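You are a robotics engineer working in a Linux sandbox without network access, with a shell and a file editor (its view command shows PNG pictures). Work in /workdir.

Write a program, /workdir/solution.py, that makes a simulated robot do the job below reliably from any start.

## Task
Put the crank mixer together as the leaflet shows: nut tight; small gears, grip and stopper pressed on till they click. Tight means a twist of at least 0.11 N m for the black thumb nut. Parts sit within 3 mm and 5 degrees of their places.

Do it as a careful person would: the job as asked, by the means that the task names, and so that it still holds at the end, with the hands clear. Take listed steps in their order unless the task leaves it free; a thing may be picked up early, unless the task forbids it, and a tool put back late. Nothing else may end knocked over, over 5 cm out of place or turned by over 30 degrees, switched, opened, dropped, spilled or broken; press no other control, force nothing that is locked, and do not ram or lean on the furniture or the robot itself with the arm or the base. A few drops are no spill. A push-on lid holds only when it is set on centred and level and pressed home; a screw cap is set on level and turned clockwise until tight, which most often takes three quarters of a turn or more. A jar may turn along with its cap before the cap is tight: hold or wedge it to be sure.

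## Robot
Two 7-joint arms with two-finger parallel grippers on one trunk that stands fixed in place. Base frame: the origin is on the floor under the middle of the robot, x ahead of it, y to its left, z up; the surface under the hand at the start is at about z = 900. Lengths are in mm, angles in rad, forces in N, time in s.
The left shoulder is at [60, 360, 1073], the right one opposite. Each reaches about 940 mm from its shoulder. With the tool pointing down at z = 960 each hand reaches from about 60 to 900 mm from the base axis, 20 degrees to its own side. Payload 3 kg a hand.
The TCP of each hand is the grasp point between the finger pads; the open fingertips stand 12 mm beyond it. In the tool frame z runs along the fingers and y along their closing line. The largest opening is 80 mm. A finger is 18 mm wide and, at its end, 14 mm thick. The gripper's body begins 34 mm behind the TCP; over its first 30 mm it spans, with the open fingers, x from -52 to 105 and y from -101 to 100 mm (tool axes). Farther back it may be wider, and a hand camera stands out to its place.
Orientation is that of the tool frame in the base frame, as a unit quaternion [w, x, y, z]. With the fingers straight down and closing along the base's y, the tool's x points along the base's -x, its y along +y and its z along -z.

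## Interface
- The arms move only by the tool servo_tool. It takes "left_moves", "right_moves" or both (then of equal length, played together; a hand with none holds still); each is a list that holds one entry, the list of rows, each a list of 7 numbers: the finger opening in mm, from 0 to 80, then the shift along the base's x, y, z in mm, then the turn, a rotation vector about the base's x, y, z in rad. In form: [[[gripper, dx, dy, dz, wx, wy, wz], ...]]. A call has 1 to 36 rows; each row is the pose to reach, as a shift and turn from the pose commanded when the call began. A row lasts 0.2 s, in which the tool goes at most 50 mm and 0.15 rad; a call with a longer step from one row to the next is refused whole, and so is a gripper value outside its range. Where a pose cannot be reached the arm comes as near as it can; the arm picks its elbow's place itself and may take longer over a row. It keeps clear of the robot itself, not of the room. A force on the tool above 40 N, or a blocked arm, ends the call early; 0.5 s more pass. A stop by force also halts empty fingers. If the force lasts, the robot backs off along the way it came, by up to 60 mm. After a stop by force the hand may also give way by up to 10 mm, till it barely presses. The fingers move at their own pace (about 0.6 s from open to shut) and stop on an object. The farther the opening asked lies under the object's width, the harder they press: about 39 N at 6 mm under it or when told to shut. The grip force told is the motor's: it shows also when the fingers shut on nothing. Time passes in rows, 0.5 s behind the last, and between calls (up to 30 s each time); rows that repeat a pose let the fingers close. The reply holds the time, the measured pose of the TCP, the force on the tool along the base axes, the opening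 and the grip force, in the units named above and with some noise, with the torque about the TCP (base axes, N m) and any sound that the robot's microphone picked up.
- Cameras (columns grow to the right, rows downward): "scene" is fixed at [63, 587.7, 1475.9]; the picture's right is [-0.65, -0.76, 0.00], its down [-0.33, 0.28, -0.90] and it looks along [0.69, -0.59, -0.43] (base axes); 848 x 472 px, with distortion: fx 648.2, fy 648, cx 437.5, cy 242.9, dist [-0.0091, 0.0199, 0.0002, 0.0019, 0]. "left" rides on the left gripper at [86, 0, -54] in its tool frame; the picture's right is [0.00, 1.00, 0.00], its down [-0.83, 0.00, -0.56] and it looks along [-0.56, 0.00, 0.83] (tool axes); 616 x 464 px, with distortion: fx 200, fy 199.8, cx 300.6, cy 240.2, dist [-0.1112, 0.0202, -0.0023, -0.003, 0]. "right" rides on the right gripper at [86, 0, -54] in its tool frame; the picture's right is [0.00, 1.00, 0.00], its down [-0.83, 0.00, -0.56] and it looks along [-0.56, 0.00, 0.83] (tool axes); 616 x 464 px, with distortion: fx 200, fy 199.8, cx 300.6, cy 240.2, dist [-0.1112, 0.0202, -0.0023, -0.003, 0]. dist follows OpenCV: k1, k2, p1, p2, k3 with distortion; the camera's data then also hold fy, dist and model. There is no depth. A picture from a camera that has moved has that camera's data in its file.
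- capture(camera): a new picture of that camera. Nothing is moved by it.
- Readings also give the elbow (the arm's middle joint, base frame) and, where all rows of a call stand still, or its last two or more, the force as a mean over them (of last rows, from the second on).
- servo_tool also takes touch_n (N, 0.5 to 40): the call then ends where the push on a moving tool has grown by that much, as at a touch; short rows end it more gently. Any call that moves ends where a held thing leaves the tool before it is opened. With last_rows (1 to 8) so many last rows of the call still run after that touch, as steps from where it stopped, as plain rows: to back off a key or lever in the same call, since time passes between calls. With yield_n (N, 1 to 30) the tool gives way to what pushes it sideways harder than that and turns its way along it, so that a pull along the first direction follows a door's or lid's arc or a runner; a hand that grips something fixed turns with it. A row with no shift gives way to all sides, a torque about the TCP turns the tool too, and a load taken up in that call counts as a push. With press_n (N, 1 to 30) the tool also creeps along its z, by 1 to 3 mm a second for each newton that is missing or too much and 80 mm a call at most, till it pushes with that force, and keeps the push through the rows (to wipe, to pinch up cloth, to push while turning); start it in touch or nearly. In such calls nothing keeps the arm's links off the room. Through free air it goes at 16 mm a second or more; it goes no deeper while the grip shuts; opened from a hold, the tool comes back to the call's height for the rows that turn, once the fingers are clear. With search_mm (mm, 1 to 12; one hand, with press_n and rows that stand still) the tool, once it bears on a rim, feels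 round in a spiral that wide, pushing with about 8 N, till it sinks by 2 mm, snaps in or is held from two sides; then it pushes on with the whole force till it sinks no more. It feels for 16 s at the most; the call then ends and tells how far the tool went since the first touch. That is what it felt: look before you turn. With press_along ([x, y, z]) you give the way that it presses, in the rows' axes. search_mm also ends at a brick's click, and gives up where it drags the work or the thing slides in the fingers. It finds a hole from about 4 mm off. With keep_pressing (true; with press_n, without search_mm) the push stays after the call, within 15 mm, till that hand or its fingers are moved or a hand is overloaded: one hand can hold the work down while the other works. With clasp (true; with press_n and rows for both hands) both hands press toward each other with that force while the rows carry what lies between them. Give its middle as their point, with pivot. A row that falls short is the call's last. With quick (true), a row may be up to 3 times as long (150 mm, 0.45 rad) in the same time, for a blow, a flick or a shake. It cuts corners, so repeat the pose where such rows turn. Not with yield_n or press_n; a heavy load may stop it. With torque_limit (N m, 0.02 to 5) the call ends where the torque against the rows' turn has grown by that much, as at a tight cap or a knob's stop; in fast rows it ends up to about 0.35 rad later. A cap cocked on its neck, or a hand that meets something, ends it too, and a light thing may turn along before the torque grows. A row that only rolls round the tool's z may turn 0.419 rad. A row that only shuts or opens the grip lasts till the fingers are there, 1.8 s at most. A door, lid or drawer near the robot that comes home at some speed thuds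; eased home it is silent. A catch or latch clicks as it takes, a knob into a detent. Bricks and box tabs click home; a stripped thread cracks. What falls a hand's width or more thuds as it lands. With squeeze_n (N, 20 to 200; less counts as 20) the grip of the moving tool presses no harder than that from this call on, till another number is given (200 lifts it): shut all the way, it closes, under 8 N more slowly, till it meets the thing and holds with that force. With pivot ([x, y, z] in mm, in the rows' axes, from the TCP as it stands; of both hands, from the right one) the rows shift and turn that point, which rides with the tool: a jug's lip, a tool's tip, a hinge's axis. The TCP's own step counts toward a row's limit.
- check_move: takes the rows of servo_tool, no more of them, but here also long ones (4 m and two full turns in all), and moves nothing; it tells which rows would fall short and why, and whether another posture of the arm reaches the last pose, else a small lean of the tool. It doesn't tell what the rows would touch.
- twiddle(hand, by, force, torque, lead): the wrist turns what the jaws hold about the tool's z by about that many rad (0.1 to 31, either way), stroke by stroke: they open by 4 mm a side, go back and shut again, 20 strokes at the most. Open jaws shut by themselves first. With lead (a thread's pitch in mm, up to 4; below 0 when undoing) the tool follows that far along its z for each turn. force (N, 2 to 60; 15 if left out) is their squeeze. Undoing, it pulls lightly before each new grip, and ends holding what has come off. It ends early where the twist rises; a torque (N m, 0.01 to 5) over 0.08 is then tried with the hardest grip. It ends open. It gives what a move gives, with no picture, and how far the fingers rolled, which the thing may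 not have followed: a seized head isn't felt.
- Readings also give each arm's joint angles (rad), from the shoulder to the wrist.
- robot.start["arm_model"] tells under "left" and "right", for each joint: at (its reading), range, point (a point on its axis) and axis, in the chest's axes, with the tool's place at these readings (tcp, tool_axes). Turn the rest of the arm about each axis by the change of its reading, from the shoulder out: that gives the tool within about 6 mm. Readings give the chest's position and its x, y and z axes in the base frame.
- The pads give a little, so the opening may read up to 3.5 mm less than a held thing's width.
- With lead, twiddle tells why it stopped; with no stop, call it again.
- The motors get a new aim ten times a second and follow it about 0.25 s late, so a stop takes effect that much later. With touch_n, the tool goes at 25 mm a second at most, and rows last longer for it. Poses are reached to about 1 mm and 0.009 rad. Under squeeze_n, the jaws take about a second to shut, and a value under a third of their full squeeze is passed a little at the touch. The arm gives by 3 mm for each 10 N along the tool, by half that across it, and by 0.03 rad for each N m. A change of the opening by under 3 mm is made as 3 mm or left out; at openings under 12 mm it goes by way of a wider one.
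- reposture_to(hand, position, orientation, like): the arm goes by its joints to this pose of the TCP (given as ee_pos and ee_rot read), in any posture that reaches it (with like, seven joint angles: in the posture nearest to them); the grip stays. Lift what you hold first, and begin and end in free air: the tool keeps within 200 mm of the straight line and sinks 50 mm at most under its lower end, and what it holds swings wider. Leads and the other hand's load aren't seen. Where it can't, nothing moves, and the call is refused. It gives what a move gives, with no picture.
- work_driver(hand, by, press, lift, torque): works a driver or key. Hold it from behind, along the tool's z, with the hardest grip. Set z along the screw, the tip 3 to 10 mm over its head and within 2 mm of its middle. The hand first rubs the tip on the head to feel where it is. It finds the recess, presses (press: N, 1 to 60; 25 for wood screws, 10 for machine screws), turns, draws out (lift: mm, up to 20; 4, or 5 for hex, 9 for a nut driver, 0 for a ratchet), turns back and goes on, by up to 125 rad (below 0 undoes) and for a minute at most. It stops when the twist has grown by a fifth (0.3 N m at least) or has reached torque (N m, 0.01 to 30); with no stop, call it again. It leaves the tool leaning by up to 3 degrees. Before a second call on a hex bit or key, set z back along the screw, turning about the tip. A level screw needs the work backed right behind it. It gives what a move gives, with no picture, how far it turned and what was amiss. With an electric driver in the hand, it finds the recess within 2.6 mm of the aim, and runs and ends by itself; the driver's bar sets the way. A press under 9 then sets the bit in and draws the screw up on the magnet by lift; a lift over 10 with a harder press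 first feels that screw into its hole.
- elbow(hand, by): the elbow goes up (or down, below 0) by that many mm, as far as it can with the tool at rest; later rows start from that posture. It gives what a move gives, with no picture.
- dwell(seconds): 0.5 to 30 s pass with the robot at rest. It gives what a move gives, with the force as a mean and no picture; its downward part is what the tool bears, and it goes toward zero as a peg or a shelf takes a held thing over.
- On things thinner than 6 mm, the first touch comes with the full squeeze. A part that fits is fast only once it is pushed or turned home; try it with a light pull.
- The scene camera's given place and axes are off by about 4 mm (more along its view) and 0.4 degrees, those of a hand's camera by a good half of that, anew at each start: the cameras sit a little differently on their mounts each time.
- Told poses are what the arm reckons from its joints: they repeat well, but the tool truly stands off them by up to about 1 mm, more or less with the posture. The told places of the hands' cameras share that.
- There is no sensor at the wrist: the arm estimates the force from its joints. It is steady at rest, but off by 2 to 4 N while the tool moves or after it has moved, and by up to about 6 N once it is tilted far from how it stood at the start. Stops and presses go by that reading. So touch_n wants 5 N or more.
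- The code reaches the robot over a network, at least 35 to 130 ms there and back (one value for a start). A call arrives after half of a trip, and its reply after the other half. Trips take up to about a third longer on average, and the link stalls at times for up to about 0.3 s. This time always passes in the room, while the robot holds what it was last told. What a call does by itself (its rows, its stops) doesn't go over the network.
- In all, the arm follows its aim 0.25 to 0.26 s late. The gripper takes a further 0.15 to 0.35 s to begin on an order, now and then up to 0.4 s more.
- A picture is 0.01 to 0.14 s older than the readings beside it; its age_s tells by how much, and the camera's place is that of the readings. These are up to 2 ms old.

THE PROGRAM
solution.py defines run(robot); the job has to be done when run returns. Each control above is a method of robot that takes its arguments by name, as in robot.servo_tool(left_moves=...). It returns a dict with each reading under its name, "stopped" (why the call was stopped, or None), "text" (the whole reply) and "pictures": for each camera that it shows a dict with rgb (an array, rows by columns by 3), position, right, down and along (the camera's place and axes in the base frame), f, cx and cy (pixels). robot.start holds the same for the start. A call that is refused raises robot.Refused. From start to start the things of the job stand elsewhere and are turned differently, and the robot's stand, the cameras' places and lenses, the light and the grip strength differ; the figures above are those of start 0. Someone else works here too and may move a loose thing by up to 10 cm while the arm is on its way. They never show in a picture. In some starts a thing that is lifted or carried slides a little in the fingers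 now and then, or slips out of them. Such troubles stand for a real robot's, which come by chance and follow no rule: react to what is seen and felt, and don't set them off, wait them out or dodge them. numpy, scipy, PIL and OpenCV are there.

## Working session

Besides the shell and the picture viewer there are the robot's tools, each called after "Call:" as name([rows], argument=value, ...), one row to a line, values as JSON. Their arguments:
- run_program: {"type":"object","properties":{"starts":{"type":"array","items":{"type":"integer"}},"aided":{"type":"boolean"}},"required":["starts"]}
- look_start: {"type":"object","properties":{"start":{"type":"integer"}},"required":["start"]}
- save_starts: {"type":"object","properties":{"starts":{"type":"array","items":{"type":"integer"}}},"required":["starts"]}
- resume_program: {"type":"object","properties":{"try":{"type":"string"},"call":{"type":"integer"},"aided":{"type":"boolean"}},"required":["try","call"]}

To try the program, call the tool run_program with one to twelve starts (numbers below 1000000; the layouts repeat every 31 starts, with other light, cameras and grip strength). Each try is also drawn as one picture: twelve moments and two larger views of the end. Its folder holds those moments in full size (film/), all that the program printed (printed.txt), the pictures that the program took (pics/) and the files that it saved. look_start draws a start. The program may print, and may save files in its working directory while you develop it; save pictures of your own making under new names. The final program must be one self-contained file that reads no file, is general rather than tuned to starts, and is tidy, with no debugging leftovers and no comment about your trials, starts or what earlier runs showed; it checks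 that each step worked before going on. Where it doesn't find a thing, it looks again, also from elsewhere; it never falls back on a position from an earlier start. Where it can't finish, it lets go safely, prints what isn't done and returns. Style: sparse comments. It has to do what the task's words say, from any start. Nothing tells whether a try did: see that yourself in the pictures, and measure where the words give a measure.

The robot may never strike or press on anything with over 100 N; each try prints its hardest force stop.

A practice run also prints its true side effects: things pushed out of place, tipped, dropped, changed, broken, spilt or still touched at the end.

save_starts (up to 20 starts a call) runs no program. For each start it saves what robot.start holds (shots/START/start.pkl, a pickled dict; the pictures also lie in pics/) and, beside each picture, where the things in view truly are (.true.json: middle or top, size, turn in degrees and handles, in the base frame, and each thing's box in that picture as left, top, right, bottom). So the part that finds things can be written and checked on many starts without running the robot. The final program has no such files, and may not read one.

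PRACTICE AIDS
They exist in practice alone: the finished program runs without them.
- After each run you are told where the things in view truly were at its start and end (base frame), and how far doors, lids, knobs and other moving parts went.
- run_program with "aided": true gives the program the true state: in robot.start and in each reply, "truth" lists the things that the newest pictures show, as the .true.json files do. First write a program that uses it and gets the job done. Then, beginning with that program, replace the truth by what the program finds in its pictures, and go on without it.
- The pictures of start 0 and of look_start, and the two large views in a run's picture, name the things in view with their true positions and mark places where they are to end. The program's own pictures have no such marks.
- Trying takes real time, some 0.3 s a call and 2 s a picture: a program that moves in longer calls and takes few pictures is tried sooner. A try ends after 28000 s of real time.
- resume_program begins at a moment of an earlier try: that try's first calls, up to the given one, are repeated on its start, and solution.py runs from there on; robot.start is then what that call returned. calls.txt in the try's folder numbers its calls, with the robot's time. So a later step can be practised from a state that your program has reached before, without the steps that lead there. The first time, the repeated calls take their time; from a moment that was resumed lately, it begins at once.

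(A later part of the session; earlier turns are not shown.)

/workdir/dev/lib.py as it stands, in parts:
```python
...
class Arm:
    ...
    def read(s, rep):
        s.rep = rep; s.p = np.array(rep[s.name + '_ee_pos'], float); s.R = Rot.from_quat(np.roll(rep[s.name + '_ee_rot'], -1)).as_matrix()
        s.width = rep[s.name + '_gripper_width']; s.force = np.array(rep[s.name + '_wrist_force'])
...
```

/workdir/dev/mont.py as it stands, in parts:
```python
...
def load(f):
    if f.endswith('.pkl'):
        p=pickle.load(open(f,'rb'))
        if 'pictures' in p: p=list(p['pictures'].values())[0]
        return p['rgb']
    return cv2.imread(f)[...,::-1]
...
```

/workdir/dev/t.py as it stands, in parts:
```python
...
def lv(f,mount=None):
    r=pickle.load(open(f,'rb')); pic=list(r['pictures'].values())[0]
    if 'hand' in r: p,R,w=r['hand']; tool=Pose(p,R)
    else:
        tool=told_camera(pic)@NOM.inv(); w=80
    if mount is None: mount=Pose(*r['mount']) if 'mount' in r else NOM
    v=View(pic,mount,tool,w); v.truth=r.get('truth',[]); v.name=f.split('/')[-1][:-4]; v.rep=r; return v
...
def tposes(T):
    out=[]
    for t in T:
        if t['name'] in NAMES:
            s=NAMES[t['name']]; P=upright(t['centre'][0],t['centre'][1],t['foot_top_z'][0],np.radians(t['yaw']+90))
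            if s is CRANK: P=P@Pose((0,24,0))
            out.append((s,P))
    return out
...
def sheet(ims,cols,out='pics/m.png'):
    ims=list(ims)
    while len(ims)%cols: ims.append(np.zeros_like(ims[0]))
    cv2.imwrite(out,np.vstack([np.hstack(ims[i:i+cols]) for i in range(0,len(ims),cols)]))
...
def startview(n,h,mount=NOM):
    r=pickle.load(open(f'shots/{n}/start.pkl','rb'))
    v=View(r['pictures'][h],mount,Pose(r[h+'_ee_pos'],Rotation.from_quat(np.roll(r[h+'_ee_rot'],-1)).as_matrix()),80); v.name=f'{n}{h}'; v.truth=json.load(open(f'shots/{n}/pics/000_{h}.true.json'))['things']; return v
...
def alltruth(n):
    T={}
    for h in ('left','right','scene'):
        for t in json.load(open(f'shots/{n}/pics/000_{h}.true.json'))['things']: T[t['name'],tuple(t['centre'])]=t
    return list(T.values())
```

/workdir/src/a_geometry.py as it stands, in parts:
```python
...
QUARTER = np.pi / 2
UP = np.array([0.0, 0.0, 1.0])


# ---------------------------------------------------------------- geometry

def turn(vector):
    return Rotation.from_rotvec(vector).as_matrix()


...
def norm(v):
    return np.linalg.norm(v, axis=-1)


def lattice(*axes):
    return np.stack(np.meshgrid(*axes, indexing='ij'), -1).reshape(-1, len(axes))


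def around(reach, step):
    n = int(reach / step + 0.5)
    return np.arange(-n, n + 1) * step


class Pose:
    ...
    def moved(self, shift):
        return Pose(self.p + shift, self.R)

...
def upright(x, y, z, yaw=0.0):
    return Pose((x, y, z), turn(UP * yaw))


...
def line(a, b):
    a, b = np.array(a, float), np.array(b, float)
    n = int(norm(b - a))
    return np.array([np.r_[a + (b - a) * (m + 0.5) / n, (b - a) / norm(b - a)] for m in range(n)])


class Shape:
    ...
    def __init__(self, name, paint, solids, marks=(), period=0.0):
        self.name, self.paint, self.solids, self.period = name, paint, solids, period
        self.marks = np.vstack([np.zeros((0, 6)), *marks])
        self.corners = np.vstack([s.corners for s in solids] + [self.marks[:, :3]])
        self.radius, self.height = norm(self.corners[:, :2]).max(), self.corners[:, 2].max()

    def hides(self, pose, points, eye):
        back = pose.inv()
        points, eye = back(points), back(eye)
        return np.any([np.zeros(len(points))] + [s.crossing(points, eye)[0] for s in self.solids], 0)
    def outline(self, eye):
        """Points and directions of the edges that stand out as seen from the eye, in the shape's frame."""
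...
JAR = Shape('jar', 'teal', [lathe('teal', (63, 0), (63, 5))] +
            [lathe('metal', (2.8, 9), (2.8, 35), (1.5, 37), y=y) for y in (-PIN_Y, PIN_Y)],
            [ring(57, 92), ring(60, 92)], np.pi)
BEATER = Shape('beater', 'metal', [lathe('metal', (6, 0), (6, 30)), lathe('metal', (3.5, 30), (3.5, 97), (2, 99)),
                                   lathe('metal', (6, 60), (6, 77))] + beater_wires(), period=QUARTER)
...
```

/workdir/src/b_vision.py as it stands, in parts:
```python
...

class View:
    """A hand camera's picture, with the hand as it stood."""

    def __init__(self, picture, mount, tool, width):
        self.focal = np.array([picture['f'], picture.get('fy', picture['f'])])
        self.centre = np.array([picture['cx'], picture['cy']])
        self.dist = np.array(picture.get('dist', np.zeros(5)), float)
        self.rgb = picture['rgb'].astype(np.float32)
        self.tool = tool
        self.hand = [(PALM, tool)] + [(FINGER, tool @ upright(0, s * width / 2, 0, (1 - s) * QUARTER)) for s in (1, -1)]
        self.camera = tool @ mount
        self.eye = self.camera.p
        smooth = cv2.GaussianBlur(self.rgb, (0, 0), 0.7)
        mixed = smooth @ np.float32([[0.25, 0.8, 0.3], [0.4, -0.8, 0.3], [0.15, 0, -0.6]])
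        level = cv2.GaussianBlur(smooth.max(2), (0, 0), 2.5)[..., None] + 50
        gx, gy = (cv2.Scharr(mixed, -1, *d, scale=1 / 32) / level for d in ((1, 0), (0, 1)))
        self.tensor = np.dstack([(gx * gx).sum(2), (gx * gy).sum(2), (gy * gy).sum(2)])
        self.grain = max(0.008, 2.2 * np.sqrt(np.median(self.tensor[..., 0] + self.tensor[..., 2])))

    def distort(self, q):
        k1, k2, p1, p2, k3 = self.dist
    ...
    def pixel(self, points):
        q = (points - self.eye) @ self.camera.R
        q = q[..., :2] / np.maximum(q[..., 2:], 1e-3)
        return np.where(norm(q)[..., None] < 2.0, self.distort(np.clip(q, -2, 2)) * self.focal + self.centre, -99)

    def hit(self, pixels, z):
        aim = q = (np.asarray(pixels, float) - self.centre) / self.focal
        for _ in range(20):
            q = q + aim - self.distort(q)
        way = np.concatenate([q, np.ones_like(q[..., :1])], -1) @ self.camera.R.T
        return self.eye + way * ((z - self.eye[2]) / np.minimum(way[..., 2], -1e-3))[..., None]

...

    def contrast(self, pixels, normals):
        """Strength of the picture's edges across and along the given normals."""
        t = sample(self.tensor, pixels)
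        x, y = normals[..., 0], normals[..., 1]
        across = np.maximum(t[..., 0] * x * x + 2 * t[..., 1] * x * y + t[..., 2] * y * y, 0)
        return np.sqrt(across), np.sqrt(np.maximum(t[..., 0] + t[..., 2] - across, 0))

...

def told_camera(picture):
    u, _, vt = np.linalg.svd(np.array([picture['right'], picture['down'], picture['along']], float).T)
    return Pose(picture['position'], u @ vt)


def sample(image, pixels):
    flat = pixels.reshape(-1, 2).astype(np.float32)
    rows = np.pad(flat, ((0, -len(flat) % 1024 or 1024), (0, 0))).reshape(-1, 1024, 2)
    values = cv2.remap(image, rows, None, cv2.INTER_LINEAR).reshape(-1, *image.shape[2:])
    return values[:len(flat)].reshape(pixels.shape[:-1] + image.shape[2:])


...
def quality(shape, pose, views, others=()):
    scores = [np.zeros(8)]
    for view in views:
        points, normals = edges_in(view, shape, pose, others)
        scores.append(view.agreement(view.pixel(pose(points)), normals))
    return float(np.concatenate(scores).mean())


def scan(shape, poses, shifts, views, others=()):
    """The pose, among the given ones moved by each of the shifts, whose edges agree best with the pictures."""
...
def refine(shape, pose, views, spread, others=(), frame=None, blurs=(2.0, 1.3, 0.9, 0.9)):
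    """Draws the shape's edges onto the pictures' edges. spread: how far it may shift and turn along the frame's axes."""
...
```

```bash
cd /workdir && cat > /tmp/s.py <<'E'
exec(open('/workdir/dev/t.py').read())
ims=[]
for f in ['runs/011_start0/p004_left_survey.pkl','runs/011_start0/p009_right_survey.pkl']:
    v=lv(f); ims.append(v.rgb.astype(np.uint8)[...,::-1].copy())
for h in ('left','right'):
    v=startview(5,h); ims.append(v.rgb.astype(np.uint8)[...,::-1].copy())
sheet(ims,2)
E
python3 /tmp/s.py && cat runs/013_start0/printed.txt | cut -c1-250 | sed -n 1,200p | awk 'NR>20' | head -90
```

```text
turn 35.42 yaw 2.595 M[0.02, -0.03, 0.1]: t317.6 (692.8,0.8,tip 132.9) F[ 0.6  0.2 18.6] g21.0
turn 35.62 yaw 2.399 M[0.06, -0.06, 0.04]: t319.6 (692.8,0.8,tip 132.8) F[-0.3  0.  19.5] g21.0
    [('r jar', ([693.0, 0.0, 1010.0], 0.0, 0, [0.0, 92.0])), ('d lid', ([693.0, 1.0, 1076.0], -5.0, 0, [85.0, 139.0])), ('crank', ([691.0, -24.0, 1091.0], -5.0, 1, [114.0, 140.0])), ('b nut', ([693.0, 1.0, 1100.0], 259.0, 0, [128.0, 144.0]))]
turn 35.82 yaw 2.199 M[0.0, -0.01, 0.18]: t321.6 (692.8,0.9,tip 132.6) F[-0.1  0.5 20.8] g21.0
    [('r jar', ([693.0, 0.0, 1010.0], 0.0, 0, [0.0, 92.0])), ('d lid', ([693.0, 1.0, 1076.0], -5.0, 0, [85.0, 139.0])), ('crank', ([691.0, -24.0, 1091.0], -5.0, 1, [114.0, 140.0])), ('b nut', ([693.0, 1.0, 1100.0], 247.0, 0, [128.0, 144.0]))]
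turn 36.02 yaw 2.000 M[-0.08, -0.02, 0.09]: t323.6 (692.9,0.8,tip 132.6) F[ 0.5  1.3 20. ] g21.0
turn 36.22 yaw 1.799 M[0.03, 0.05, 0.06]: t325.6 (692.8,0.8,tip 132.5) F[ 1.4  1.3 19.6] g21.0
turn 36.42 yaw 1.599 M[-0.1, -0.29, 0.11]: t327.5 (692.9,0.8,tip 132.4) F[-0.2  0.8 19.5] g21.0
    [('r jar', ([693.0, 0.0, 1010.0], 0.0, 0, [0.0, 92.0])), ('d lid', ([693.0, 1.0, 1076.0], -5.0, 0, [85.0, 139.0])), ('crank', ([691.0, -24.0, 1091.0], -5.0, 1, [114.0, 140.0])), ('b nut', ([693.0, 1.0, 1100.0], 213.0, 0, [128.0, 144.0]))]
turn 36.62 yaw 1.397 M[0.01, -0.32, 0.11]: t329.5 (692.9,0.9,tip 132.2) F[-0.3  1.7 20.3] g21.0
turn 36.82 yaw 1.197 M[-0.04, -0.16, 0.03]: t331.5 (692.9,0.8,tip 132.1) F[ 0.9  2.  19.8] g21.0
turn 37.02 yaw 0.994 M[0.25, 0.0, 0.05]: t333.4 (692.9,0.8,tip 132.1) F[ 0.8  0.3 19.9] g21.0
turn 37.22 yaw 0.797 M[0.1, -0.03, 0.1]: t335.4 (692.9,0.8,tip 132.0) F[-2.7 -1.2 19.1] g21.0
    [('r jar', ([693.0, 0.0, 1010.0], 0.0, 0, [0.0, 92.0])), ('d lid', ([693.0, 1.0, 1076.0], -5.0, 0, [85.0, 139.0])), ('crank', ([691.0, -24.0, 1091.0], -5.0, 1, [114.0, 140.0])), ('b nut', ([693.0, 1.0, 1100.0], 167.0, 0, [128.0, 144.0]))]
turn 37.42 yaw 0.599 M[0.09, -0.18, 0.09]: t337.4 (693.0,0.7,tip 131.9) F[-2.6 -1.  19.7] g21.0
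turn 37.62 yaw 0.403 M[0.01, -0.11, 0.17]: t339.3 (693.0,0.7,tip 131.8) F[-2.2 -1.7 20.9] g21.0
    [('r jar', ([693.0, 0.0, 1010.0], 0.0, 0, [0.0, 92.0])), ('d lid', ([693.0, 1.0, 1076.0], -5.0, 0, [85.0, 139.0])), ('crank', ([691.0, -24.0, 1091.0], -5.0, 1, [114.0, 140.0])), ('b nut', ([693.0, 1.0, 1100.0], 145.0, 0, [128.0, 144.0]))]
turn 37.82 yaw 0.198 M[0.05, -0.04, 0.01]: t341.3 (692.8,0.6,tip 130.1) F[-3.3 -2.6 20.3] g20.8
turn 38.02 yaw -0.004 M[-0.04, -0.13, 0.12]: t343.3 (692.8,1.0,tip 129.3) F[-2.1 -0.6 20.7] g20.7
    [('r jar', ([693.0, 0.0, 1010.0], 0.0, 0, [0.0, 92.0])), ('d lid', ([693.0, 1.0, 1076.0], -5.0, 0, [85.0, 139.0])), ('crank', ([691.0, -24.0, 1091.0], -5.0, 1, [114.0, 140.0])), ('b nut', ([693.0, 1.0, 1100.0], 135.0, 0, [128.0, 144.0]))]
turn 38.22 yaw -0.190 M[0.05, -0.03, 0.31]: t345.3 (693.3,0.7,tip 128.6) F[ 1.8 -0.6 20. ] g21.0
    [('r jar', ([693.0, 0.0, 1010.0], 0.0, 0, [0.0, 92.0])), ('d lid', ([693.0, 1.0, 1076.0], -6.0, 0, [85.0, 139.0])), ('crank', ([690.0, -24.0, 1091.0], -6.0, 1, [114.0, 140.0])), ('b nut', ([693.0, 1.0, 1100.0], 133.0, 0, [128.0, 144.0]))]
dwell [0.05, -0.04, 0.29]
dwell [0.05, -0.04, 0.23]
dwell [0.05, -0.06, 0.25]
    [('r jar', ([693.0, 0.0, 1010.0], 0.0, 0, [0.0, 92.0])), ('d lid', ([693.0, 1.0, 1076.0], -6.0, 0, [85.0, 139.0])), ('crank', ([690.0, -24.0, 1091.0], -6.0, 1, [114.0, 140.0])), ('b nut', ([693.0, 1.0, 1100.0], 134.0, 0, [128.0, 144.0]))]
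    [('r jar', ([693.0, 0.0, 1010.0], 0.0, 0, [0.0, 92.0])), ('d lid', ([693.0, 1.0, 1076.0], -6.0, 0, [85.0, 139.0])), ('crank', ([690.0, -24.0, 1091.0], -6.0, 1, [114.0, 140.0]))]
OFF [ 687.1  -51.8 1113.     1.6    0. ]: t374.2 (687.2,-51.4,tip 141.0) F[-1.9 -1.3  6.6] g20.7
grip down: t374.2 (687.2,-51.4,tip 141.0) F[-1.9 -1.3  6.6] g20.7
  press 10: t376.0 (687.7,-51.3,tip 140.7) F[-1.7 -1.3  9.8] g20.7
  press 14: t377.7 (688.0,-52.0,tip 140.2) F[-1.8 -1.6 14.1] g20.7
  press 18: t379.5 (687.7,-52.0,tip 139.4) F[-2.5 -2.  17.7] g20.7 heard: snap
    [('r jar', ([693.0, 0.0, 1010.0], 0.0, 0, [0.0, 92.0])), ('crank', ([690.0, -24.0, 1091.0], -5.0, 2, [113.0, 141.0])), (' grip', ([688.0, -52.0, 1103.0], -1.0, 1, [122.0, 155.0]))]
eased: t380.3 (687.6,-51.7,tip 139.6) F[-0.9 -0.2  9.4] g20.7
swing 3: t381.2 (689.0,-51.3,tip 139.8) F[-4.  -1.9 11. ] g20.7
    [('r jar', ([693.0, 0.0, 1010.0], 0.0, 0, [0.0, 92.0])), ('d lid', ([693.0, 1.0, 1076.0], -6.0, 0, [85.0, 139.0])), ('crank', ([691.0, -24.0, 1091.0], -5.0, 2, [113.0, 141.0])), ('b nut', ([693.0, 1.0, 1100.0], 134.0, 0, [128.0, 144.0])), (' grip
swing 6: t382.5 (692.4,-51.6,tip 139.6) F[-4.4 -1.1 10.2] g20.6
    [('r jar', ([693.0, 0.0, 1010.0], 0.0, 0, [0.0, 92.0])), ('d lid', ([693.0, 1.0, 1076.0], -6.0, 0, [85.0, 139.0])), ('crank', ([693.0, -24.0, 1091.0], -2.0, 2, [113.0, 141.0])), ('b nut', ([693.0, 1.0, 1100.0], 134.0, 0, [128.0, 144.0])), (' grip
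swing 0: t383.9 (689.8,-52.4,tip 139.7) F[ 1.4 -0.9  9.2] g20.7
    [('r jar', ([693.0, 0.0, 1010.0], 0.0, 0, [0.0, 92.0])), ('d lid', ([693.0, 1.0, 1076.0], -6.0, 0, [85.0, 139.0])), ('crank', ([691.0, -24.0, 1091.0], -3.0, 2, [113.0, 141.0])), ('b nut', ([693.0, 1.0, 1100.0], 134.0, 0, [128.0, 144.0])), (' grip
OFF [ 689.6  -52.4 1155.4    1.6    0. ]: t386.4 (688.1,-52.4,tip 173.8) F[-0.4  0.2  0.5] g39.7
  -> grip ([690.0, -53.0, 1103.0], 0.0, 1, [123.0, 156.0])
stopper down: t402.6 (648.1,5.5,tip 101.1) F[-0.9 -1.5  1.8] g19.7 TOUCH
  press 10: t404.4 (648.0,5.6,tip 100.9) F[-1.4 -2.3 10.9] g19.7
  press 14: t406.1 (648.0,5.6,tip 100.9) F[-1.7 -2.6 14. ] g19.7
  press 18: t407.8 (648.0,5.6,tip 100.8) F[-2.  -3.1 17.2] g19.7
  press 22: t409.6 (648.0,5.7,tip 100.7) F[-2.6 -3.8 21.6] g19.7
  press 28: t411.4 (647.9,5.4,tip 99.7) F[-3.7 -4.7 27.9] g19.7 heard: snap
OFF [ 6.4900e+02  5.2000e+00  1.1554e+03 -1.0000e-01  2.0000e-01]: t414.1 (648.5,5.9,tip 162.8) F[-1.  -0.2 -0.1] g39.7
  -> stopper ([648.0, 5.0, 1065.0], -6.0, 0, [90.0, 111.0])
[('mixer jar', ([693.0, 0.0, 1010.0], 0.0, 0, [0.0, 92.0])), ('wire beater', ([694.0, 27.0, 1023.0], -1.0, 1, [9.0, 109.0])), ('wire beater', ([692.0, -26.0, 1023.0], 0.0, 1, [9.0, 109.0])), ('geared lid', ([693.0, 1.0, 1076.0], -5.0, 0, [85.0, 139.0
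  press 25: t421.0 (693.3,0.9,tip 130.8) F[-3.2 -1.4 24.4] g21.0
more 0.10 yaw 1.094 M[0.22, -0.18, -0.04]: t422.9 (693.3,1.0,tip 129.2) F[-3.4 -3.  24.4] g20.7
more 0.20 yaw 1.003 M[-0.03, 0.02, 0.27]: t424.9 (693.3,1.2,tip 128.6) F[-2.3 -2.4 26.2] g20.8
more 0.30 yaw 0.904 M[0.16, 0.08, 0.34]: t426.9 (693.5,1.4,tip 127.7) F[ 0.8 -0.3 24.1] g21.0
    [('r jar', ([693.0, 0.0, 1010.0], -1.0, 0, [0.0, 92.0])), ('d lid', ([693.0, 1.0, 1076.0], -5.0, 0, [85.0, 139.0])), ('crank', ([691.0, -24.0, 1091.0], -3.0, 0, [115.0, 140.0])), ('b nut', ([693.0, 1.0, 1100.0], 133.0, 0, [128.0, 144.0]))]
more 0.40 yaw 0.806 M[0.3, 0.05, 0.44]: t428.9 (693.4,1.2,tip 127.4) F[ 0.1 -1.  25.5] g21.2
more 0.50 yaw 0.709 M[0.11, -0.03, 0.46]: t430.8 (693.1,0.9,tip 127.4) F[-3.4 -2.7 25.8] g21.2
more 0.60 yaw 0.605 M[-0.09, -0.09, 0.12]: t432.8 (693.8,1.4,tip 127.4) F[-0.6  1.4 25. ] g21.0
    [('r jar', ([693.0, 0.0, 1010.0], -1.0, 0, [0.0, 92.0])), ('d lid', ([693.0, 1.0, 1076.0], -6.0, 0, [85.0, 139.0])), ('crank', ([690.0, -23.0, 1091.0], -6.0, 0, [115.0, 140.0])), ('b nut', ([693.0, 1.0, 1100.0], 133.0, 0, [128.0, 144.0]))]
more 0.70 yaw 0.504 M[0.03, -0.15, 0.34]: t434.8 (694.0,1.5,tip 127.4) F[-1.2  0.2 24.7] g20.9
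more 0.80 yaw 0.409 M[-0.15, -0.23, 0.54]: t436.7 (694.1,1.7,tip 127.5) F[ 1.5 -0.7 24.4] g20.9
more 0.90 yaw 0.309 M[0.02, -0.04, 0.4]: t438.7 (694.6,1.8,tip 127.5) F[ 4.1  1.4 25.1] g21.2
    [('r jar', ([693.0, 0.0, 1010.0], -1.0, 0, [0.0, 92.0])), ('d lid', ([693.0, 1.0, 1076.0], -7.0, 0, [85.0, 139.0])), ('crank', ([687.0, -23.0, 1091.0], -13.0, 0, [115.0, 140.0])), ('b nut', ([693.0, 1.0, 1100.0], 132.0, 0, [128.0, 144.0]))]
more 1.00 yaw 0.204 M[-0.22, -0.18, 0.3]: t440.7 (694.8,1.5,tip 127.4) F[ 4.8  1.2 25.1] g21.3
more 1.10 yaw 0.106 M[-0.09, -0.09, 0.3]: t442.6 (694.9,1.3,tip 127.4) F[ 1.2 -1.  25.6] g21.2
more 1.20 yaw 0.004 M[-0.05, -0.08, 0.35]: t444.6 (694.9,1.0,tip 127.5) F[ 3.5 -1.4 26.1] g20.9
    [('r jar', ([693.0, 0.0, 1010.0], -1.0, 0, [0.0, 92.0])), ('d lid', ([693.0, 1.0, 1076.0], -7.0, 0, [85.0, 139.0])), ('crank', ([683.0, -21.0, 1091.0], -22.0, 0, [115.0, 140.0])), ('b nut', ([693.0, 1.0, 1100.0], 132.0, 0, [128.0, 144.0]))]
    [('r jar', ([693.0, 0.0, 1010.0], -1.0, 0, [0.0, 92.0])), ('d lid', ([693.0, 1.0, 1076.0], -7.0, 0, [85.0, 139.0])), ('crank', ([683.0, -21.0, 1091.0], -22.0, 0, [115.0, 140.0])), ('b nut', ([693.0, 1.0, 1100.0], 132.0, 0, [128.0, 144.0]))]
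```

View /workdir/pics/m.png

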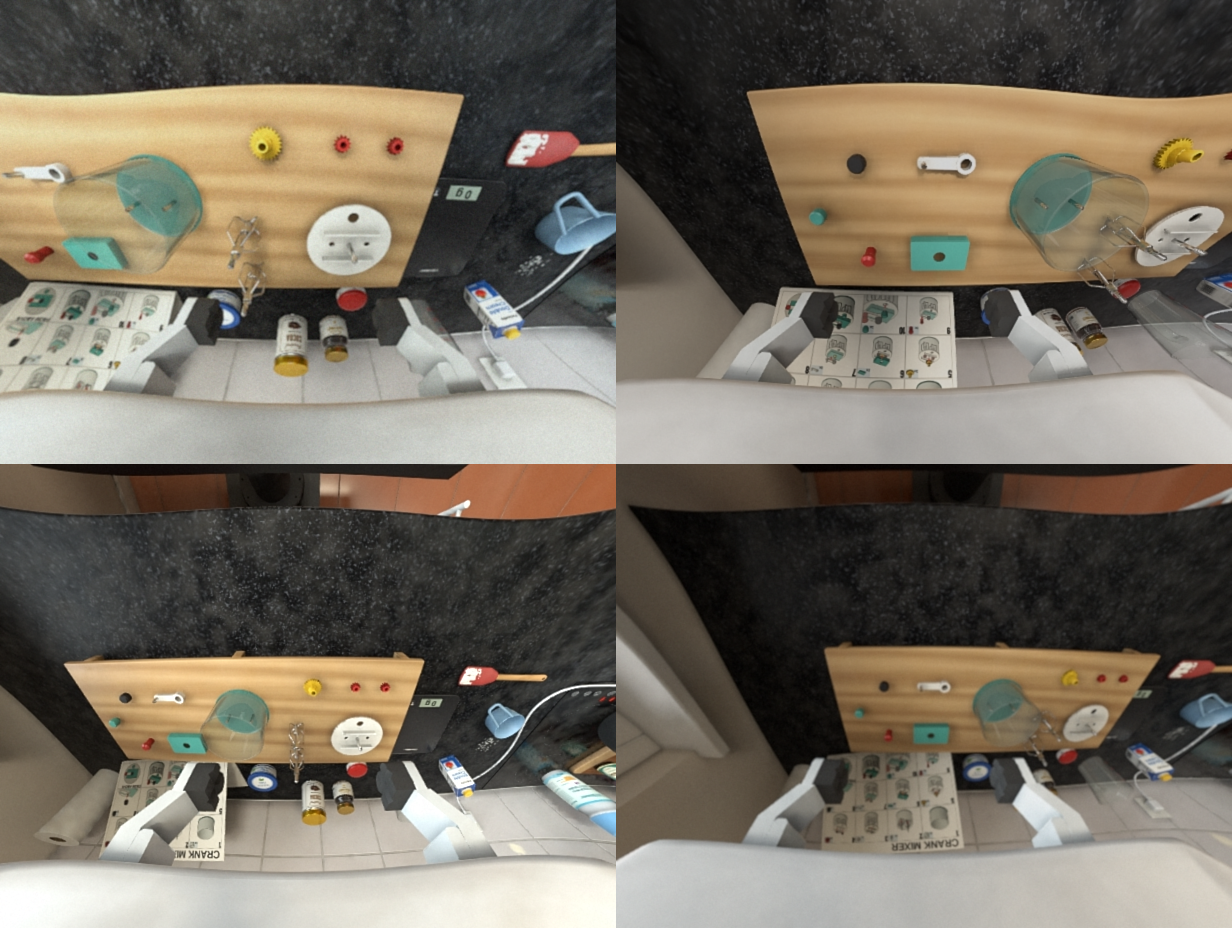

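```bash
cd /workdir && python3 -c "
import pickle
r=pickle.load(open('shots/3/start.pkl','rb'))
for k,v in r.items():
    if k not in('pictures','text','arm_model'): print(k,v)
print(r['pictures']['left'].keys()); print(r['arm_model']['left'])
" | cut -c1-900; grep -h SLID runs/*/printed.txt | cut -c1-200; echo; cut -c1-230 runs/012_start0/printed.txt | head -50; grep -n "yellow" runs/010_start0/printed.txt | cut -c1-200
```

```text
stopped None
clock 0.0
left_ee_pos [504.1, 214.2, 1268.8]
left_ee_rot [0.0, 0.0, 1.0, 0.0]
left_wrist_force [0.0, 0.0, 0.0]
left_moment [0.0, 0.0, 0.0]
left_gripper_width 79.9
left_grip_force 0.1
left_joint angles [0.122, -0.278, 0.164, 1.861, 0.045, 1.557, 0.278]
left_elbow [50.1, 347.9, 1399.1]
right_ee_pos [457.9, -160.7, 1331.5]
right_ee_rot [0.0, 0.0, 1.0, 0.0]
right_wrist_force [0.0, 0.0, 0.0]
right_moment [0.0, 0.0, 0.0]
right_gripper_width 79.9
right_grip_force 0.1
right_joint angles [0.237, -0.293, 0.18, 1.707, 0.052, 1.723, 0.417]
right_elbow [43.1, -348.9, 1399.0]
chest position [-0.0, -0.1, 1072.9]
chest axes [[1.0, -0.0002, 0.0], [0.0002, 1.0, 0.0], [0.0, 0.0, 1.0]]
dict_keys(['position', 'right', 'down', 'along', 'f', 'cx', 'cy', 'fy', 'dist', 'model', 'age_s', 'rgb'])
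{'at': [0.1213, -0.27803, 0.16371, 1.86052, 0.04468, 1.55631, 0.27768], 'range': [[-2.86234, 2.86234], [-1.72788, 1.72788], [-2.86234, 2.86234], [0.10472, 3.03687], [-2.86234, 2.86234], [-0.57596, 3.12414], [-3.64774, 2.07694]], 'point': [[60.0, 360.0, 0.0], [60.0, 360.0, 0.0], [-26.1, 370.5, 303.9], [50.0, 347.7, 326.2], [419.3, 238.4, 402.8], [419.3, 238.4, 402.8], [503.9, 214.2, 295.8]], 'axis': [[0.0, 0.0, -1.0], [0.121, 0.9927, 0.0], [0.2725, -0.0332, -0.9616], [0.2749, 0.9604, 0.0447], [-0.9615, 0.2745, 0.0151], [0.2746, 0.9616, 0.0001], [0.0006, -0.0003, 1.0]], 'slides': [False, False, False, False, False, False, False], 'tcp': [503.8, 214.3, 195.8], 'tool_axes': [[-1.0, 0.0004, 0.0006], [0.0004, 1.0, 0.0003], [-0.0006, 0.0003, -1.0]]}

hover: t202.1 (693.0,0.3,tip 142.6) F[-0.9 -0.1 -0.1] g21.0
down: t203.7 (693.4,-0.2,tip 138.6) F[-1.9 -0.4  3.9] g21.0
    [('r jar', ([693.0, 0.0, 1010.0], 0.0, 0, [0.0, 92.0])), ('crank', ([693.0, -25.0, 1091.0], 1.0, 1, [114.0, 140.0])), ('b nut', ([693.0, 0.0, 1107.0], 139.0, 0, [135.0, 151.0]))]
stroke 0 yaw -1.30 M[0.03, -0.05, 0.08]: t208.1 (693.0,-0.6,tip 137.5) F[-0.1  0.3  4.3] g21.0
    [('r jar', ([693.0, 0.0, 1010.0], 0.0, 0, [0.0, 92.0])), ('crank', ([693.0, -26.0, 1091.0], 0.0, 1, [114.0, 140.0])), ('b nut', ([693.0, -1.0, 1106.0], 195.0, 0, [134.0, 150.0]))]
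  regrip M[0.22, -0.26, 0.12]: t214.5 (693.1,0.7,tip 137.8) F[-1.  -1.2 -0.4] g21.0
stroke 1 yaw -1.30 M[0.06, -0.05, 0.19]: t218.7 (693.4,0.6,tip 136.9) F[-0.3 -0.3  5.1] g21.0
    [('r jar', ([693.0, 0.0, 1010.0], 0.0, 0, [0.0, 92.0])), ('crank', ([693.0, -25.0, 1091.0], -1.0, 1, [114.0, 140.0])), ('b nut', ([694.0, -1.0, 1105.0], 251.0, 0, [133.0, 149.0]))]
  regrip M[0.07, -0.01, 0.05]: t225.6 (693.4,0.1,tip 137.3) F[-0.7 -0.6  0.5] g20.9
stroke 2 yaw 2.74 M[0.06, -0.11, 0.06]: t227.4 (693.4,-0.1,tip 137.0) F[-0.7 -0.7  0.6] g20.9 stopped in row 4 (right hand): the torque grew by the amount asked; the commanded pose is now the measured one
    [('r jar', ([693.0, 0.0, 1010.0], 0.0, 0, [0.0, 92.0])), ('crank', ([693.0, -25.0, 1091.0], 0.0, 1, [114.0, 140.0])), ('b nut', ([693.0, 0.0, 1105.0], 179.0, 0, [133.0, 149.0]))]
  press 15: t229.2 (693.3,-0.1,tip 137.0) F[ 0.7 -0.8 14.7] g20.9
[-0.05, 0.0, 0.05]
more yaw 2.696 M[-0.08, 0.08, -0.03]: t230.2 (693.3,-0.1,tip 136.9) F[ 0.6 -0.7 15.2] g20.9
more yaw 2.655 M[0.13, -0.03, 0.08]: t231.2 (693.3,-0.1,tip 136.9) F[-0.2 -1.8 15.5] g20.9
more yaw 2.615 M[-0.07, -0.01, 0.12]: t232.4 (693.3,-0.1,tip 136.9) F[-0.7  0.  15.4] g20.9
    [('r jar', ([693.0, 0.0, 1010.0], 0.0, 0, [0.0, 92.0])), ('crank', ([693.0, -25.0, 1091.0], 0.0, 1, [114.0, 140.0])), ('b nut', ([693.0, 0.0, 1105.0], 172.0, 0, [133.0, 149.0]))]
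more yaw 2.576 M[0.13, 0.02, 0.05]: t233.4 (693.3,-0.1,tip 136.9) F[-0.8  0.4 15.6] g20.9
more yaw 2.537 M[0.11, -0.11, 0.14]: t234.3 (693.4,-0.1,tip 136.8) F[-0.4 -0.2 13.2] g20.9
more yaw 2.492 M[-0.06, -0.12, 0.2]: t235.3 (693.3,-0.2,tip 136.8) F[-0.3 -0.2 15.2] g20.9
    [('r jar', ([693.0, 0.0, 1010.0], 0.0, 0, [0.0, 92.0])), ('crank', ([693.0, -25.0, 1091.0], 0.0, 1, [114.0, 140.0])), ('b nut', ([693.0, 0.0, 1105.0], 165.0, 0, [133.0, 149.0]))]
more yaw 2.456 M[0.08, 0.1, 0.11]: t236.3 (693.3,-0.2,tip 136.8) F[-1.  -0.5 16.2] g20.9
more yaw 2.411 M[0.13, 0.05, 0.02]: t237.2 (693.3,-0.1,tip 136.8) F[-0.5 -0.6 15.8] g20.9
more yaw 2.379 M[0.02, 0.0, 0.01]: t238.2 (693.3,-0.2,tip 136.8) F[-0.6 -0.2 13.7] g20.9
    [('r jar', ([693.0, 0.0, 1010.0], 0.0, 0, [0.0, 92.0])), ('crank', ([693.0, -25.0, 1091.0], 0.0, 1, [114.0, 140.0])), ('b nut', ([693.0, 0.0, 1105.0], 158.0, 0, [133.0, 149.0]))]
more yaw 2.333 M[0.02, -0.06, 0.0]: t239.2 (693.3,-0.2,tip 136.8) F[-2.8 -0.8 14.9] g20.9
more yaw 2.298 M[0.12, 0.07, 0.07]: t240.2 (693.3,-0.1,tip 136.8) F[-1.1 -0.1 14.7] g20.9
more yaw 2.257 M[-0.03, 0.12, 0.01]: t241.1 (693.1,-0.3,tip 136.6) F[-1.   0.9 14.8] g20.9
    [('r jar', ([693.0, 0.0, 1010.0], 0.0, 0, [0.0, 92.0])), ('crank', ([693.0, -25.0, 1091.0], 0.0, 1, [114.0, 140.0])), ('b nut', ([693.0, 0.0, 1105.0], 151.0, 0, [133.0, 149.0]))]
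```

```bash
cd /workdir && python3 - <<'E'
import re
s=open('src/b_vision.py').read()
s=s.replace('''        self.grain = max(0.008, 2.2 * np.sqrt(np.median(self.tensor[..., 0] + self.tensor[..., 2])))
''','''        self.grain = max(0.008, 2.2 * np.sqrt(np.median(self.tensor[..., 0] + self.tensor[..., 2])))
        self.paints = paints(smooth)
''')
s=s.replace('''    def contrast(self, pixels, normals):''','''    def cover(self, things, paint=None):
        """The pixels that these shapes cover."""
        image = np.zeros(self.rgb.shape[:2], np.uint8)
        for shape, pose in things:
            for solid in shape.solids:
                pixels = self.pixel(pose(solid.corners))
                pixels = pixels[pixels[:, 0] != -99]
                if paint in (None, solid.paint) and len(pixels) > 2:
                    cv2.fillConvexPoly(image, cv2.convexHull(np.int32(8 * pixels)), 1, shift=3)
        return image

    def contrast(self, pixels, normals):''')
s=s.replace('''def told_camera(picture):''','''def paints(rgb):
    """Masks of the colours, judged against the wood's so that the light doesn't matter."""
    log = np.log(rgb + 10)
    a, b, light = tones = np.stack([log[..., 0] - log[..., 1], log[..., 2] - log[..., 1], log.max(2)])
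    wood = (abs(a - 0.24) < 0.16) & (abs(b + 0.33) < 0.17) & (light > 4.3)
    a, b, light = tones - np.reshape(np.median(tones[:, wood], 1) if wood.sum() > 2000 else (0.21, -0.31, 5.1), (3, 1, 1))
    grey = (abs(a + 0.17) < 0.14) & (b > 0.15)
    masks = {'wood': (abs(a) < 0.1) & (abs(b) < 0.13) & (light > -0.5), 'red': a > 0.35, 'yellow': (b < -0.35) & (a < 0.35),
             'teal': a < -0.3, 'white': grey & (light > -0.6), 'black': (abs(a + 0.12) < 0.2) & (b > 0.05) & (light < -0.7)}
    return {name: mask.astype(np.float32) for name, mask in masks.items()}


def told_camera(picture):''')
s+='''

class Board:
    """The wooden board: its height is where both cameras agree on its outline."""

    def __init__(self, views):
        ground = lattice(np.arange(350, 1100, 4), np.arange(-700, 700, 4)).reshape(-1, 350, 2)

        def wood(z):
            points = np.dstack([ground, np.full(ground.shape[:2], z)])
            return [sample(v.paints['wood'], v.pixel(points)) > 0.5 for v in views]

        def overlap(z):
            masks = wood(z)
            return np.all(masks, 0).sum() / (np.any(masks, 0).sum() + 1)

        self.top = float(max(np.arange(COUNTER, COUNTER + 130, 3), key=overlap))
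        mask = cv2.morphologyEx(np.any(wood(self.top), 0).astype(np.uint8), cv2.MORPH_OPEN, np.ones((7, 7)))
        count, labels, stats, _ = cv2.connectedComponentsWithStats(mask)
        if count < 2 or stats[1:, 4].max() < 5000:
            raise Trouble('the board is not in sight')
        inside = ground[labels == 1 + stats[1:, 4].argmax()]
        self.low, self.high = np.percentile(inside, [0.3, 99.7], axis=0)
        self.middle = (self.low + self.high) / 2

    def holds(self, xy, margin=0):
        return np.all((xy[..., :2] > self.low + margin) & (xy[..., :2] < self.high - margin), -1)

    def spots(self, step, margin):
        xy = lattice(*(np.arange(a + margin, b - margin, step) for a, b in zip(self.low, self.high)))
        return np.c_[xy, np.full(len(xy), self.top)]


def stencil(view, shape, pose):
    """The shape's coloured pixels and a band round them."""
    inner = view.cover([(shape, pose)], shape.paint)
    size = 2 * int(2 + np.sqrt(inner.sum()) / 14) + 1
    return inner, cv2.dilate(inner, cv2.getStructuringElement(cv2.MORPH_ELLIPSE, (size, size))) - inner


def likeness(view, shape, pose, others=()):
    """The share of the shape's colour where it would show, less the share right beside it."""
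    free = 1 - view.cover([*view.hand, *others])
    inner, band = (mask * free for mask in stencil(view, shape, pose))
    paint = view.paints[shape.paint]
    return (paint * inner).sum() / (inner.sum() + 10) - (paint * band).sum() / (band.sum() + 10)


def slide(view, shape, pose, paint, reach):
    """Moves the shape, level, to where its outline best holds the painted pixels. Gives the match and the pose."""
    inner, band = stencil(view, shape, pose)
    if inner.sum() < 15:
        return -1, pose
    x, y, w, h = cv2.boundingRect(inner + band)
    pattern = np.float32(inner / inner.sum() - band / band.sum())[y:y + h, x:x + w]
    reach = int(reach * max(w, h)) + 2
    match = cv2.matchTemplate(np.pad(paint, reach)[y:y + h + 2 * reach, x:x + w + 2 * reach], pattern, cv2.TM_CCORR)
    _, score, _, at = cv2.minMaxLoc(match)
    middle = pose(shape.middle)
    return score, pose.moved(view.hit(view.pixel(middle) + at - reach, middle[2]) - middle)


def settle(shape, pose, views, others=(), reach=2.5, swing=0.1):
    """The exact place of a shape that stands about at this pose."""
    turns = around(swing, min(0.15, 2.0 / shape.radius)) if shape.period else [0]
    shifts = lattice(around(reach, max(0.7, reach / 5)), around(reach, max(0.7, reach / 5)), [0])
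    pose = scan(shape, [Pose(pose.p, turn(UP * a) @ pose.R) for a in turns], shifts, views, others)
    return refine(shape, pose, views, (2, 2, 0.02, 1e-4, 1e-4, 0.06 if shape.period else 1e-4), others)


def find_painted(shape, view, board, z, others=()):
    """Places where the shape may stand with its foot at this height, the likeliest first."""
    paint = view.paints[shape.paint] * (1 - view.cover([*view.hand, *others]))
    rows, columns = np.nonzero(paint)
    paint[rows, columns] = board.holds(view.hit(np.c_[columns, rows], z + shape.middle[2]), -10)
    _, _, stats, centres = cv2.connectedComponentsWithStats(paint.astype(np.uint8))
    found = []
    for area, centre in zip(stats[1:, 4], centres[1:]):
        seed = view.hit(centre, z + shape.middle[2])
        turns = np.arange(0, shape.period, 0.1) if shape.period and not shape.disc else [0]
        poses = [upright(*seed, a) @ Pose(-shape.middle) for a in turns]
        if area < 0.2 * view.cover([(shape, poses[0])], shape.paint).sum():
            continue
        pose = max((slide(view, shape, pose, paint, 0.5) for pose in poses), key=lambda match: match[0])[1]
        score, pose = slide(view, shape, pose, paint, 0.1)
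        if score > 0.35 and all(norm(pose.p - other.p) > shape.radius for other in found):
            found.append(settle(shape, pose, [view], others, swing=shape.period / 2 if shape.disc else 0.1))
    return sorted(found, key=lambda pose: -likeness(view, shape, pose, others))


def find_beaters(views, board, others):
    """Beaters have no colour of their own: they stand where every view shows clutter along an upright line."""
    spots = board.spots(2.5, 8)
    total, count = np.zeros(len(spots)), np.full(len(spots), 0.5)
    for view in views:
        busy = np.sqrt(view.tensor[..., 0] + view.tensor[..., 2])
        busy = cv2.GaussianBlur(busy / (busy + 2 * view.grain), (0, 0), 1)
        free = 1 - cv2.dilate(view.cover([*view.hand, *others]), np.ones((5, 5)))
        pixels = view.pixel(spots[:, None] + np.arange(3, 96, 4)[:, None] * UP)
        shown = sample(np.float32(free), pixels) > 0.9
        total += (np.log(sample(busy, pixels) + 0.05) * shown).sum(1) - 1.2 * (~shown).sum(1)
    found = []
    for _ in range(5):
        spot = spots[total.argmax()]
        total[norm(spots - spot) < 30] = -np.inf
        found.append(settle(BEATER, Pose(spot), views, others, reach=5, swing=QUARTER / 2))
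    return sorted(found, key=lambda pose: -quality(BEATER, pose, views, others))
'''
open('src/b_vision.py','w').write(s)
s=open('src/a_geometry.py').read()
s=s.replace('''UP = np.array([0.0, 0.0, 1.0])
''','''UP = np.array([0.0, 0.0, 1.0])
COUNTER = 900.0


class Trouble(Exception):
    """A step did not work."""
''')
s=s.replace('''        self.radius, self.height = norm(self.corners[:, :2]).max(), self.corners[:, 2].max()
''','''        self.radius, self.height = norm(self.corners[:, :2]).max(), self.corners[:, 2].max()
        painted = np.vstack([s.corners for s in solids if s.paint == paint] or [self.corners])
        self.middle = (painted.min(0) + painted.max(0)) / 2
        self.disc = len(painted) > 100 and not self.middle[:2].round().any()
''')
open('src/a_geometry.py','w').write(s)
E
cat > /tmp/s.py <<'E'
exec(open('/workdir/dev/t.py').read())
M=pickle.load(open('dev/mounts.pkl','rb'))
for n in range(0,34):
    V=[startview(n,h,Pose(*M[n,h])) for h in('left','right')]
    t=time.time(); b=Board(V); J=[p for s,p in tposes(alltruth(n)) if s is JAR][0].p
    print(n,b.top,b.low-J[:2],b.high-J[:2],round(time.time()-t,1))
E
python3 /tmp/s.py
```

```text
0 963.0 [-136. -390.] [176. 386.] 0.4
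1 966.0 [-130. -388.] [174. 384.] 0.4
2 969.0 [-134. -384.] [174. 384.] 0.4
3 966.0 [-138. -386.] [174. 386.] 0.4
4 966.0 [-138. -388.] [174. 384.] 0.4
5 915.0 [-122. -458.] [434. 418.] 0.4
6 963.0 [-134. -388.] [174. 384.] 0.4
7 966.0 [-134. -388.] [170. 384.] 0.4
8 969.0 [-140. -384.] [168. 380.] 0.4
9 969.0 [-138. -384.] [170. 380.] 0.4
10 969.0 [-138. -386.] [170. 382.] 0.4
11 966.0 [-138. -388.] [174. 380.] 0.4
12 966.0 [-140. -386.] [172. 386.] 0.4
13 966.0 [-134. -386.] [174. 386.] 0.4
14 969.0 [-136. -388.] [172. 384.] 0.4
15 969.0 [-134. -384.] [170. 384.] 0.4
16 966.0 [-135.21 -388.  ] [174. 384.] 0.4
17 966.0 [-130. -386.] [174. 386.] 0.4
18 966.0 [-134. -388.] [170. 384.] 0.4
19 966.0 [-138. -388.] [170. 384.] 0.4
20 966.0 [-136. -388.] [172. 384.] 0.4
21 969.0 [-134. -384.] [170. 380.] 0.3
22 969.0 [-138. -384.] [166. 384.] 0.4
23 966.0 [-134. -388.] [174. 384.] 0.4
24 963.0 [-136. -392.] [180. 388.] 0.3
25 963.0 [-130. -388.] [178. 384.] 0.3
26 966.0 [-136. -392.] [176. 384.] 0.4
27 966.0 [-134. -388.] [170. 384.] 0.4
28 969.0 [-130. -384.] [170. 384.] 0.4
29 969.0 [-134. -384.] [170. 380.] 0.4
30 966.0 [-134. -388.] [174. 384.] 0.4
31 963.0 [-138.17 -386.  ] [172. 386.] 0.4
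32 966.0 [-138. -388.] [177.2 384. ] 0.4
33 969.0 [-134. -388.] [170. 380.] 0.4
```

```bash
cd /workdir && cat >> dev/t.py <<'E'
COL={'wood':(60,130,190),'red':(0,0,255),'yellow':(0,255,255),'teal':(200,200,0),'white':(255,255,255),'black':(120,0,120)}
def painted(v):
    im=np.zeros(v.rgb.shape,np.uint8)
    for k,c in COL.items(): im[v.paints[k]>0]=c
    return im
def bgr(v): return v.rgb.astype(np.uint8)[...,::-1].copy()
E
cat > /tmp/s.py <<'E'
exec(open('/workdir/dev/t.py').read())
M=pickle.load(open('dev/mounts.pkl','rb'))
ims=[]
for n,h in((5,'left'),(5,'right'),(8,'left'),(24,'right')):
    v=startview(n,h,Pose(*M[n,h])); ims+=[bgr(v)[:400],painted(v)[:400]]
sheet([cv2.resize(i,None,fx=.6,fy=.6,interpolation=cv2.INTER_AREA) for i in ims],4)
E
python3 /tmp/s.py
```

```text
(no output)
```

View /workdir/pics/m.png

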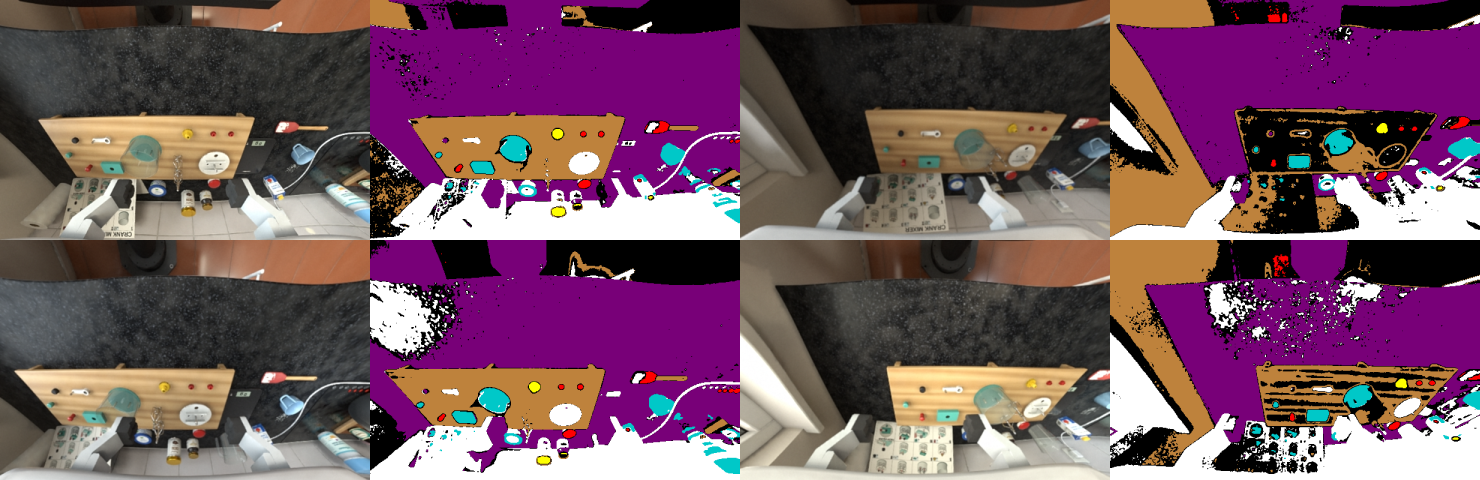

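```bash
cd /workdir && python3 - <<'E'
s=open('src/b_vision.py').read()
s=s.replace('''        self.paints = paints(smooth)
''','''        grid = lattice(np.arange(0, smooth.shape[1], 5), np.arange(0, 5 * smooth.shape[0] // 6, 5))
        grid = grid[(abs(self.hit(grid, COUNTER + 50)[:, :2] - (700, 0)) < (200, 430)).all(1)]
        self.paints = paints(smooth, grid)
''')
a=s.index('def paints(rgb)'); b=s.index('def told_camera')
s=s[:a]+'''def paints(rgb, work):
    """Masks of the colours, judged against the wood among the work area's pixels so that the light doesn't matter."""
    log = np.log(rgb + 10)
    tones = np.dstack([log[..., 0] - log[..., 1], log[..., 2] - log[..., 1], log.max(2)])
    wood = tones[work[:, 1], work[:, 0]]
    wood = np.vstack([WOOD, wood[(abs(wood - WOOD) < (0.15, 0.16, 0.7)).all(1)]])
    a, b, light = np.moveaxis(tones - np.median(wood, 0), 2, 0)
    masks = {'wood': (abs(a) < 0.1) & (abs(b) < 0.13) & (light > -0.5),
             'red': a > 0.35, 'yellow': (b < -0.35) & (a < 0.35), 'teal': a < -0.3,
             'white': (abs(a + 0.17) < 0.14) & (b > 0.15) & (light > -0.6),
             'black': (abs(a + 0.12) < 0.2) & (b > 0.05) & (light < -0.7)}
    return {name: mask.astype(np.float32) for name, mask in masks.items()}


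'''+s[b:]
s=s.replace('''class View:''','''WOOD = np.array([0.22, -0.32, 5.05])  # log red/green, log blue/green, log brightness


class View:''')
s=s.replace("np.arange(350, 1100, 4), np.arange(-700, 700, 4)).reshape(-1, 350, 2)","np.arange(400, 1000, 4), np.arange(-560, 560, 4)).reshape(150, -1, 2)")
open('src/b_vision.py','w').write(s)
E
cat > /tmp/s.py <<'E'
exec(open('/workdir/dev/t.py').read())
M=pickle.load(open('dev/mounts.pkl','rb'))
R=[]
for n in range(0,34):
    V=[startview(n,h,Pose(*M[n,h])) for h in('left','right')]
    t=time.time(); b=Board(V); J=[p for s,p in tposes(alltruth(n)) if s is JAR][0].p
    R.append(np.r_[b.top,b.low-J[:2],b.high-J[:2]])
R=np.array(R); print(R.min(0),R.max(0),R.mean(0))
m=pickle.load(open('dev/mount011.pkl','rb'))
V=[lv('runs/011_start0/p004_left_survey.pkl',Pose(*m['left'])),lv('runs/011_start0/p009_right_survey.pkl',Pose(*m['right']))]
b=Board([startview(0,h,Pose(*M[0,h])) for h in('left','right')]); b.top=964
T=tposes(alltruth(0))
for v in V:
  for s in (JAR,LID,COVER,CRANK,WHEEL,PINION,GRIP,NUT,STOPPER):
    t=time.time(); F=find_painted(s,v,b,964); out=[]
    for p in F:
        ts,tp=min(T,key=lambda t:norm(t[1].p-p.p))
        out.append(f"[{'OK' if ts is s else ts.name} {(p.p-tp.p)[:2].round(1)} {np.degrees(p.yaw):.0f} L{likeness(v,s,p):.2f} q{quality(s,p,[v]):.2f}]")
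    print(v.name[5:9],s.name,round(time.time()-t,1),*out)
t=time.time(); O=[x for x in T if x[0] is not BEATER]
for p in find_beaters(V,b,O): print(p.p,np.degrees(p.yaw).round(),round(quality(BEATER,p,V,O),2))
print(time.time()-t)
E
python3 /tmp/s.py
```

```text
[ 963. -142. -392.  168.  376.] [ 972. -128. -384.  180.  388.] [ 966.97 -135.29 -386.49  171.88  382.82]
left jar 0.6 [OK [-0.9 -0.5] -0 L0.78 q0.30] [cover [-10.1 -17. ] -51 L0.50 q0.06]
left lid 0.7 [OK [-1.2 -0.3] 1 L0.97 q0.58]
left cover 0.2 [OK [-1. -1.] 0 L0.87 q0.58] [jar [13.3 -6. ] 139 L0.44 q0.12]
left crank 0.5 [OK [-1.1 -0.8] -0 L0.85 q0.43] [lid [-40.4 -42.7] -164 L0.33 q0.12]
left large gear 0.0 [OK [-0.8 -0.5] -0 L0.84 q0.33]
left small gear 0.1 [OK [-0.8  0. ] 0 L0.72 q0.51] [OK [-0.7 -0.1] 0 L0.70 q0.49] [grip [ 15.9 -43. ] -0 L0.59 q0.24]
left grip 0.1 [OK [-1.2 -1.2] -0 L0.72 q0.50] [small gear [ 0.  -0.9] -0 L0.45 q0.32] [small gear [ -2.7 -12.4] -0 L0.43 q0.22]
left nut 0.0
left stopper 0.0
righ jar 0.6 [OK [-1.2 -1. ] 0 L0.81 q0.36] [cover [-8.1 -6.1] -32 L0.46 q-0.01]
righ lid 0.7 [OK [-1.7 -4. ] 1 L0.88 q0.51]
righ cover 0.2 [OK [-1.2 -1.3] -0 L0.92 q0.71] [jar [ 9.7 11.3] 31 L0.45 q0.15]
righ crank 0.8 [OK [-1.  -0.5] 1 L0.87 q0.59] [lid [-29.1 -41.5] -145 L0.42 q0.15] [beater [ 8.8 -1. ] 166 L0.29 q0.17]
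righ large gear 0.0 [OK [-0.5 -2.5] 0 L0.85 q0.40]
righ small gear 0.0 [grip [17.3 -8.9] -0 L0.57 q0.34]
righ grip 0.0 [OK [-1.3 -1.4] -0 L0.81 q0.57]
righ nut 0.1 [OK [-1.3 -0.7] -0 L0.70 q0.67] [lid [ 95.9 112. ] -0 L0.17 q0.10] [beater [50.  51.5] 0 L0.17 q0.16]
righ stopper 0.0 [OK [-1.3 -1.6] -0 L0.79 q0.58]
[835.12 113.84 964.  ] 3.0 0.22
[ 889.5  -149.77  964.  ] -13.0 0.08
[ 887.56 -291.21  964.  ] 32.0 0.06
[879.13 262.81 964.  ] 32.0 0.05
[867.88 155.32 964.  ] 3.0 0.04
4.2080159187316895
```

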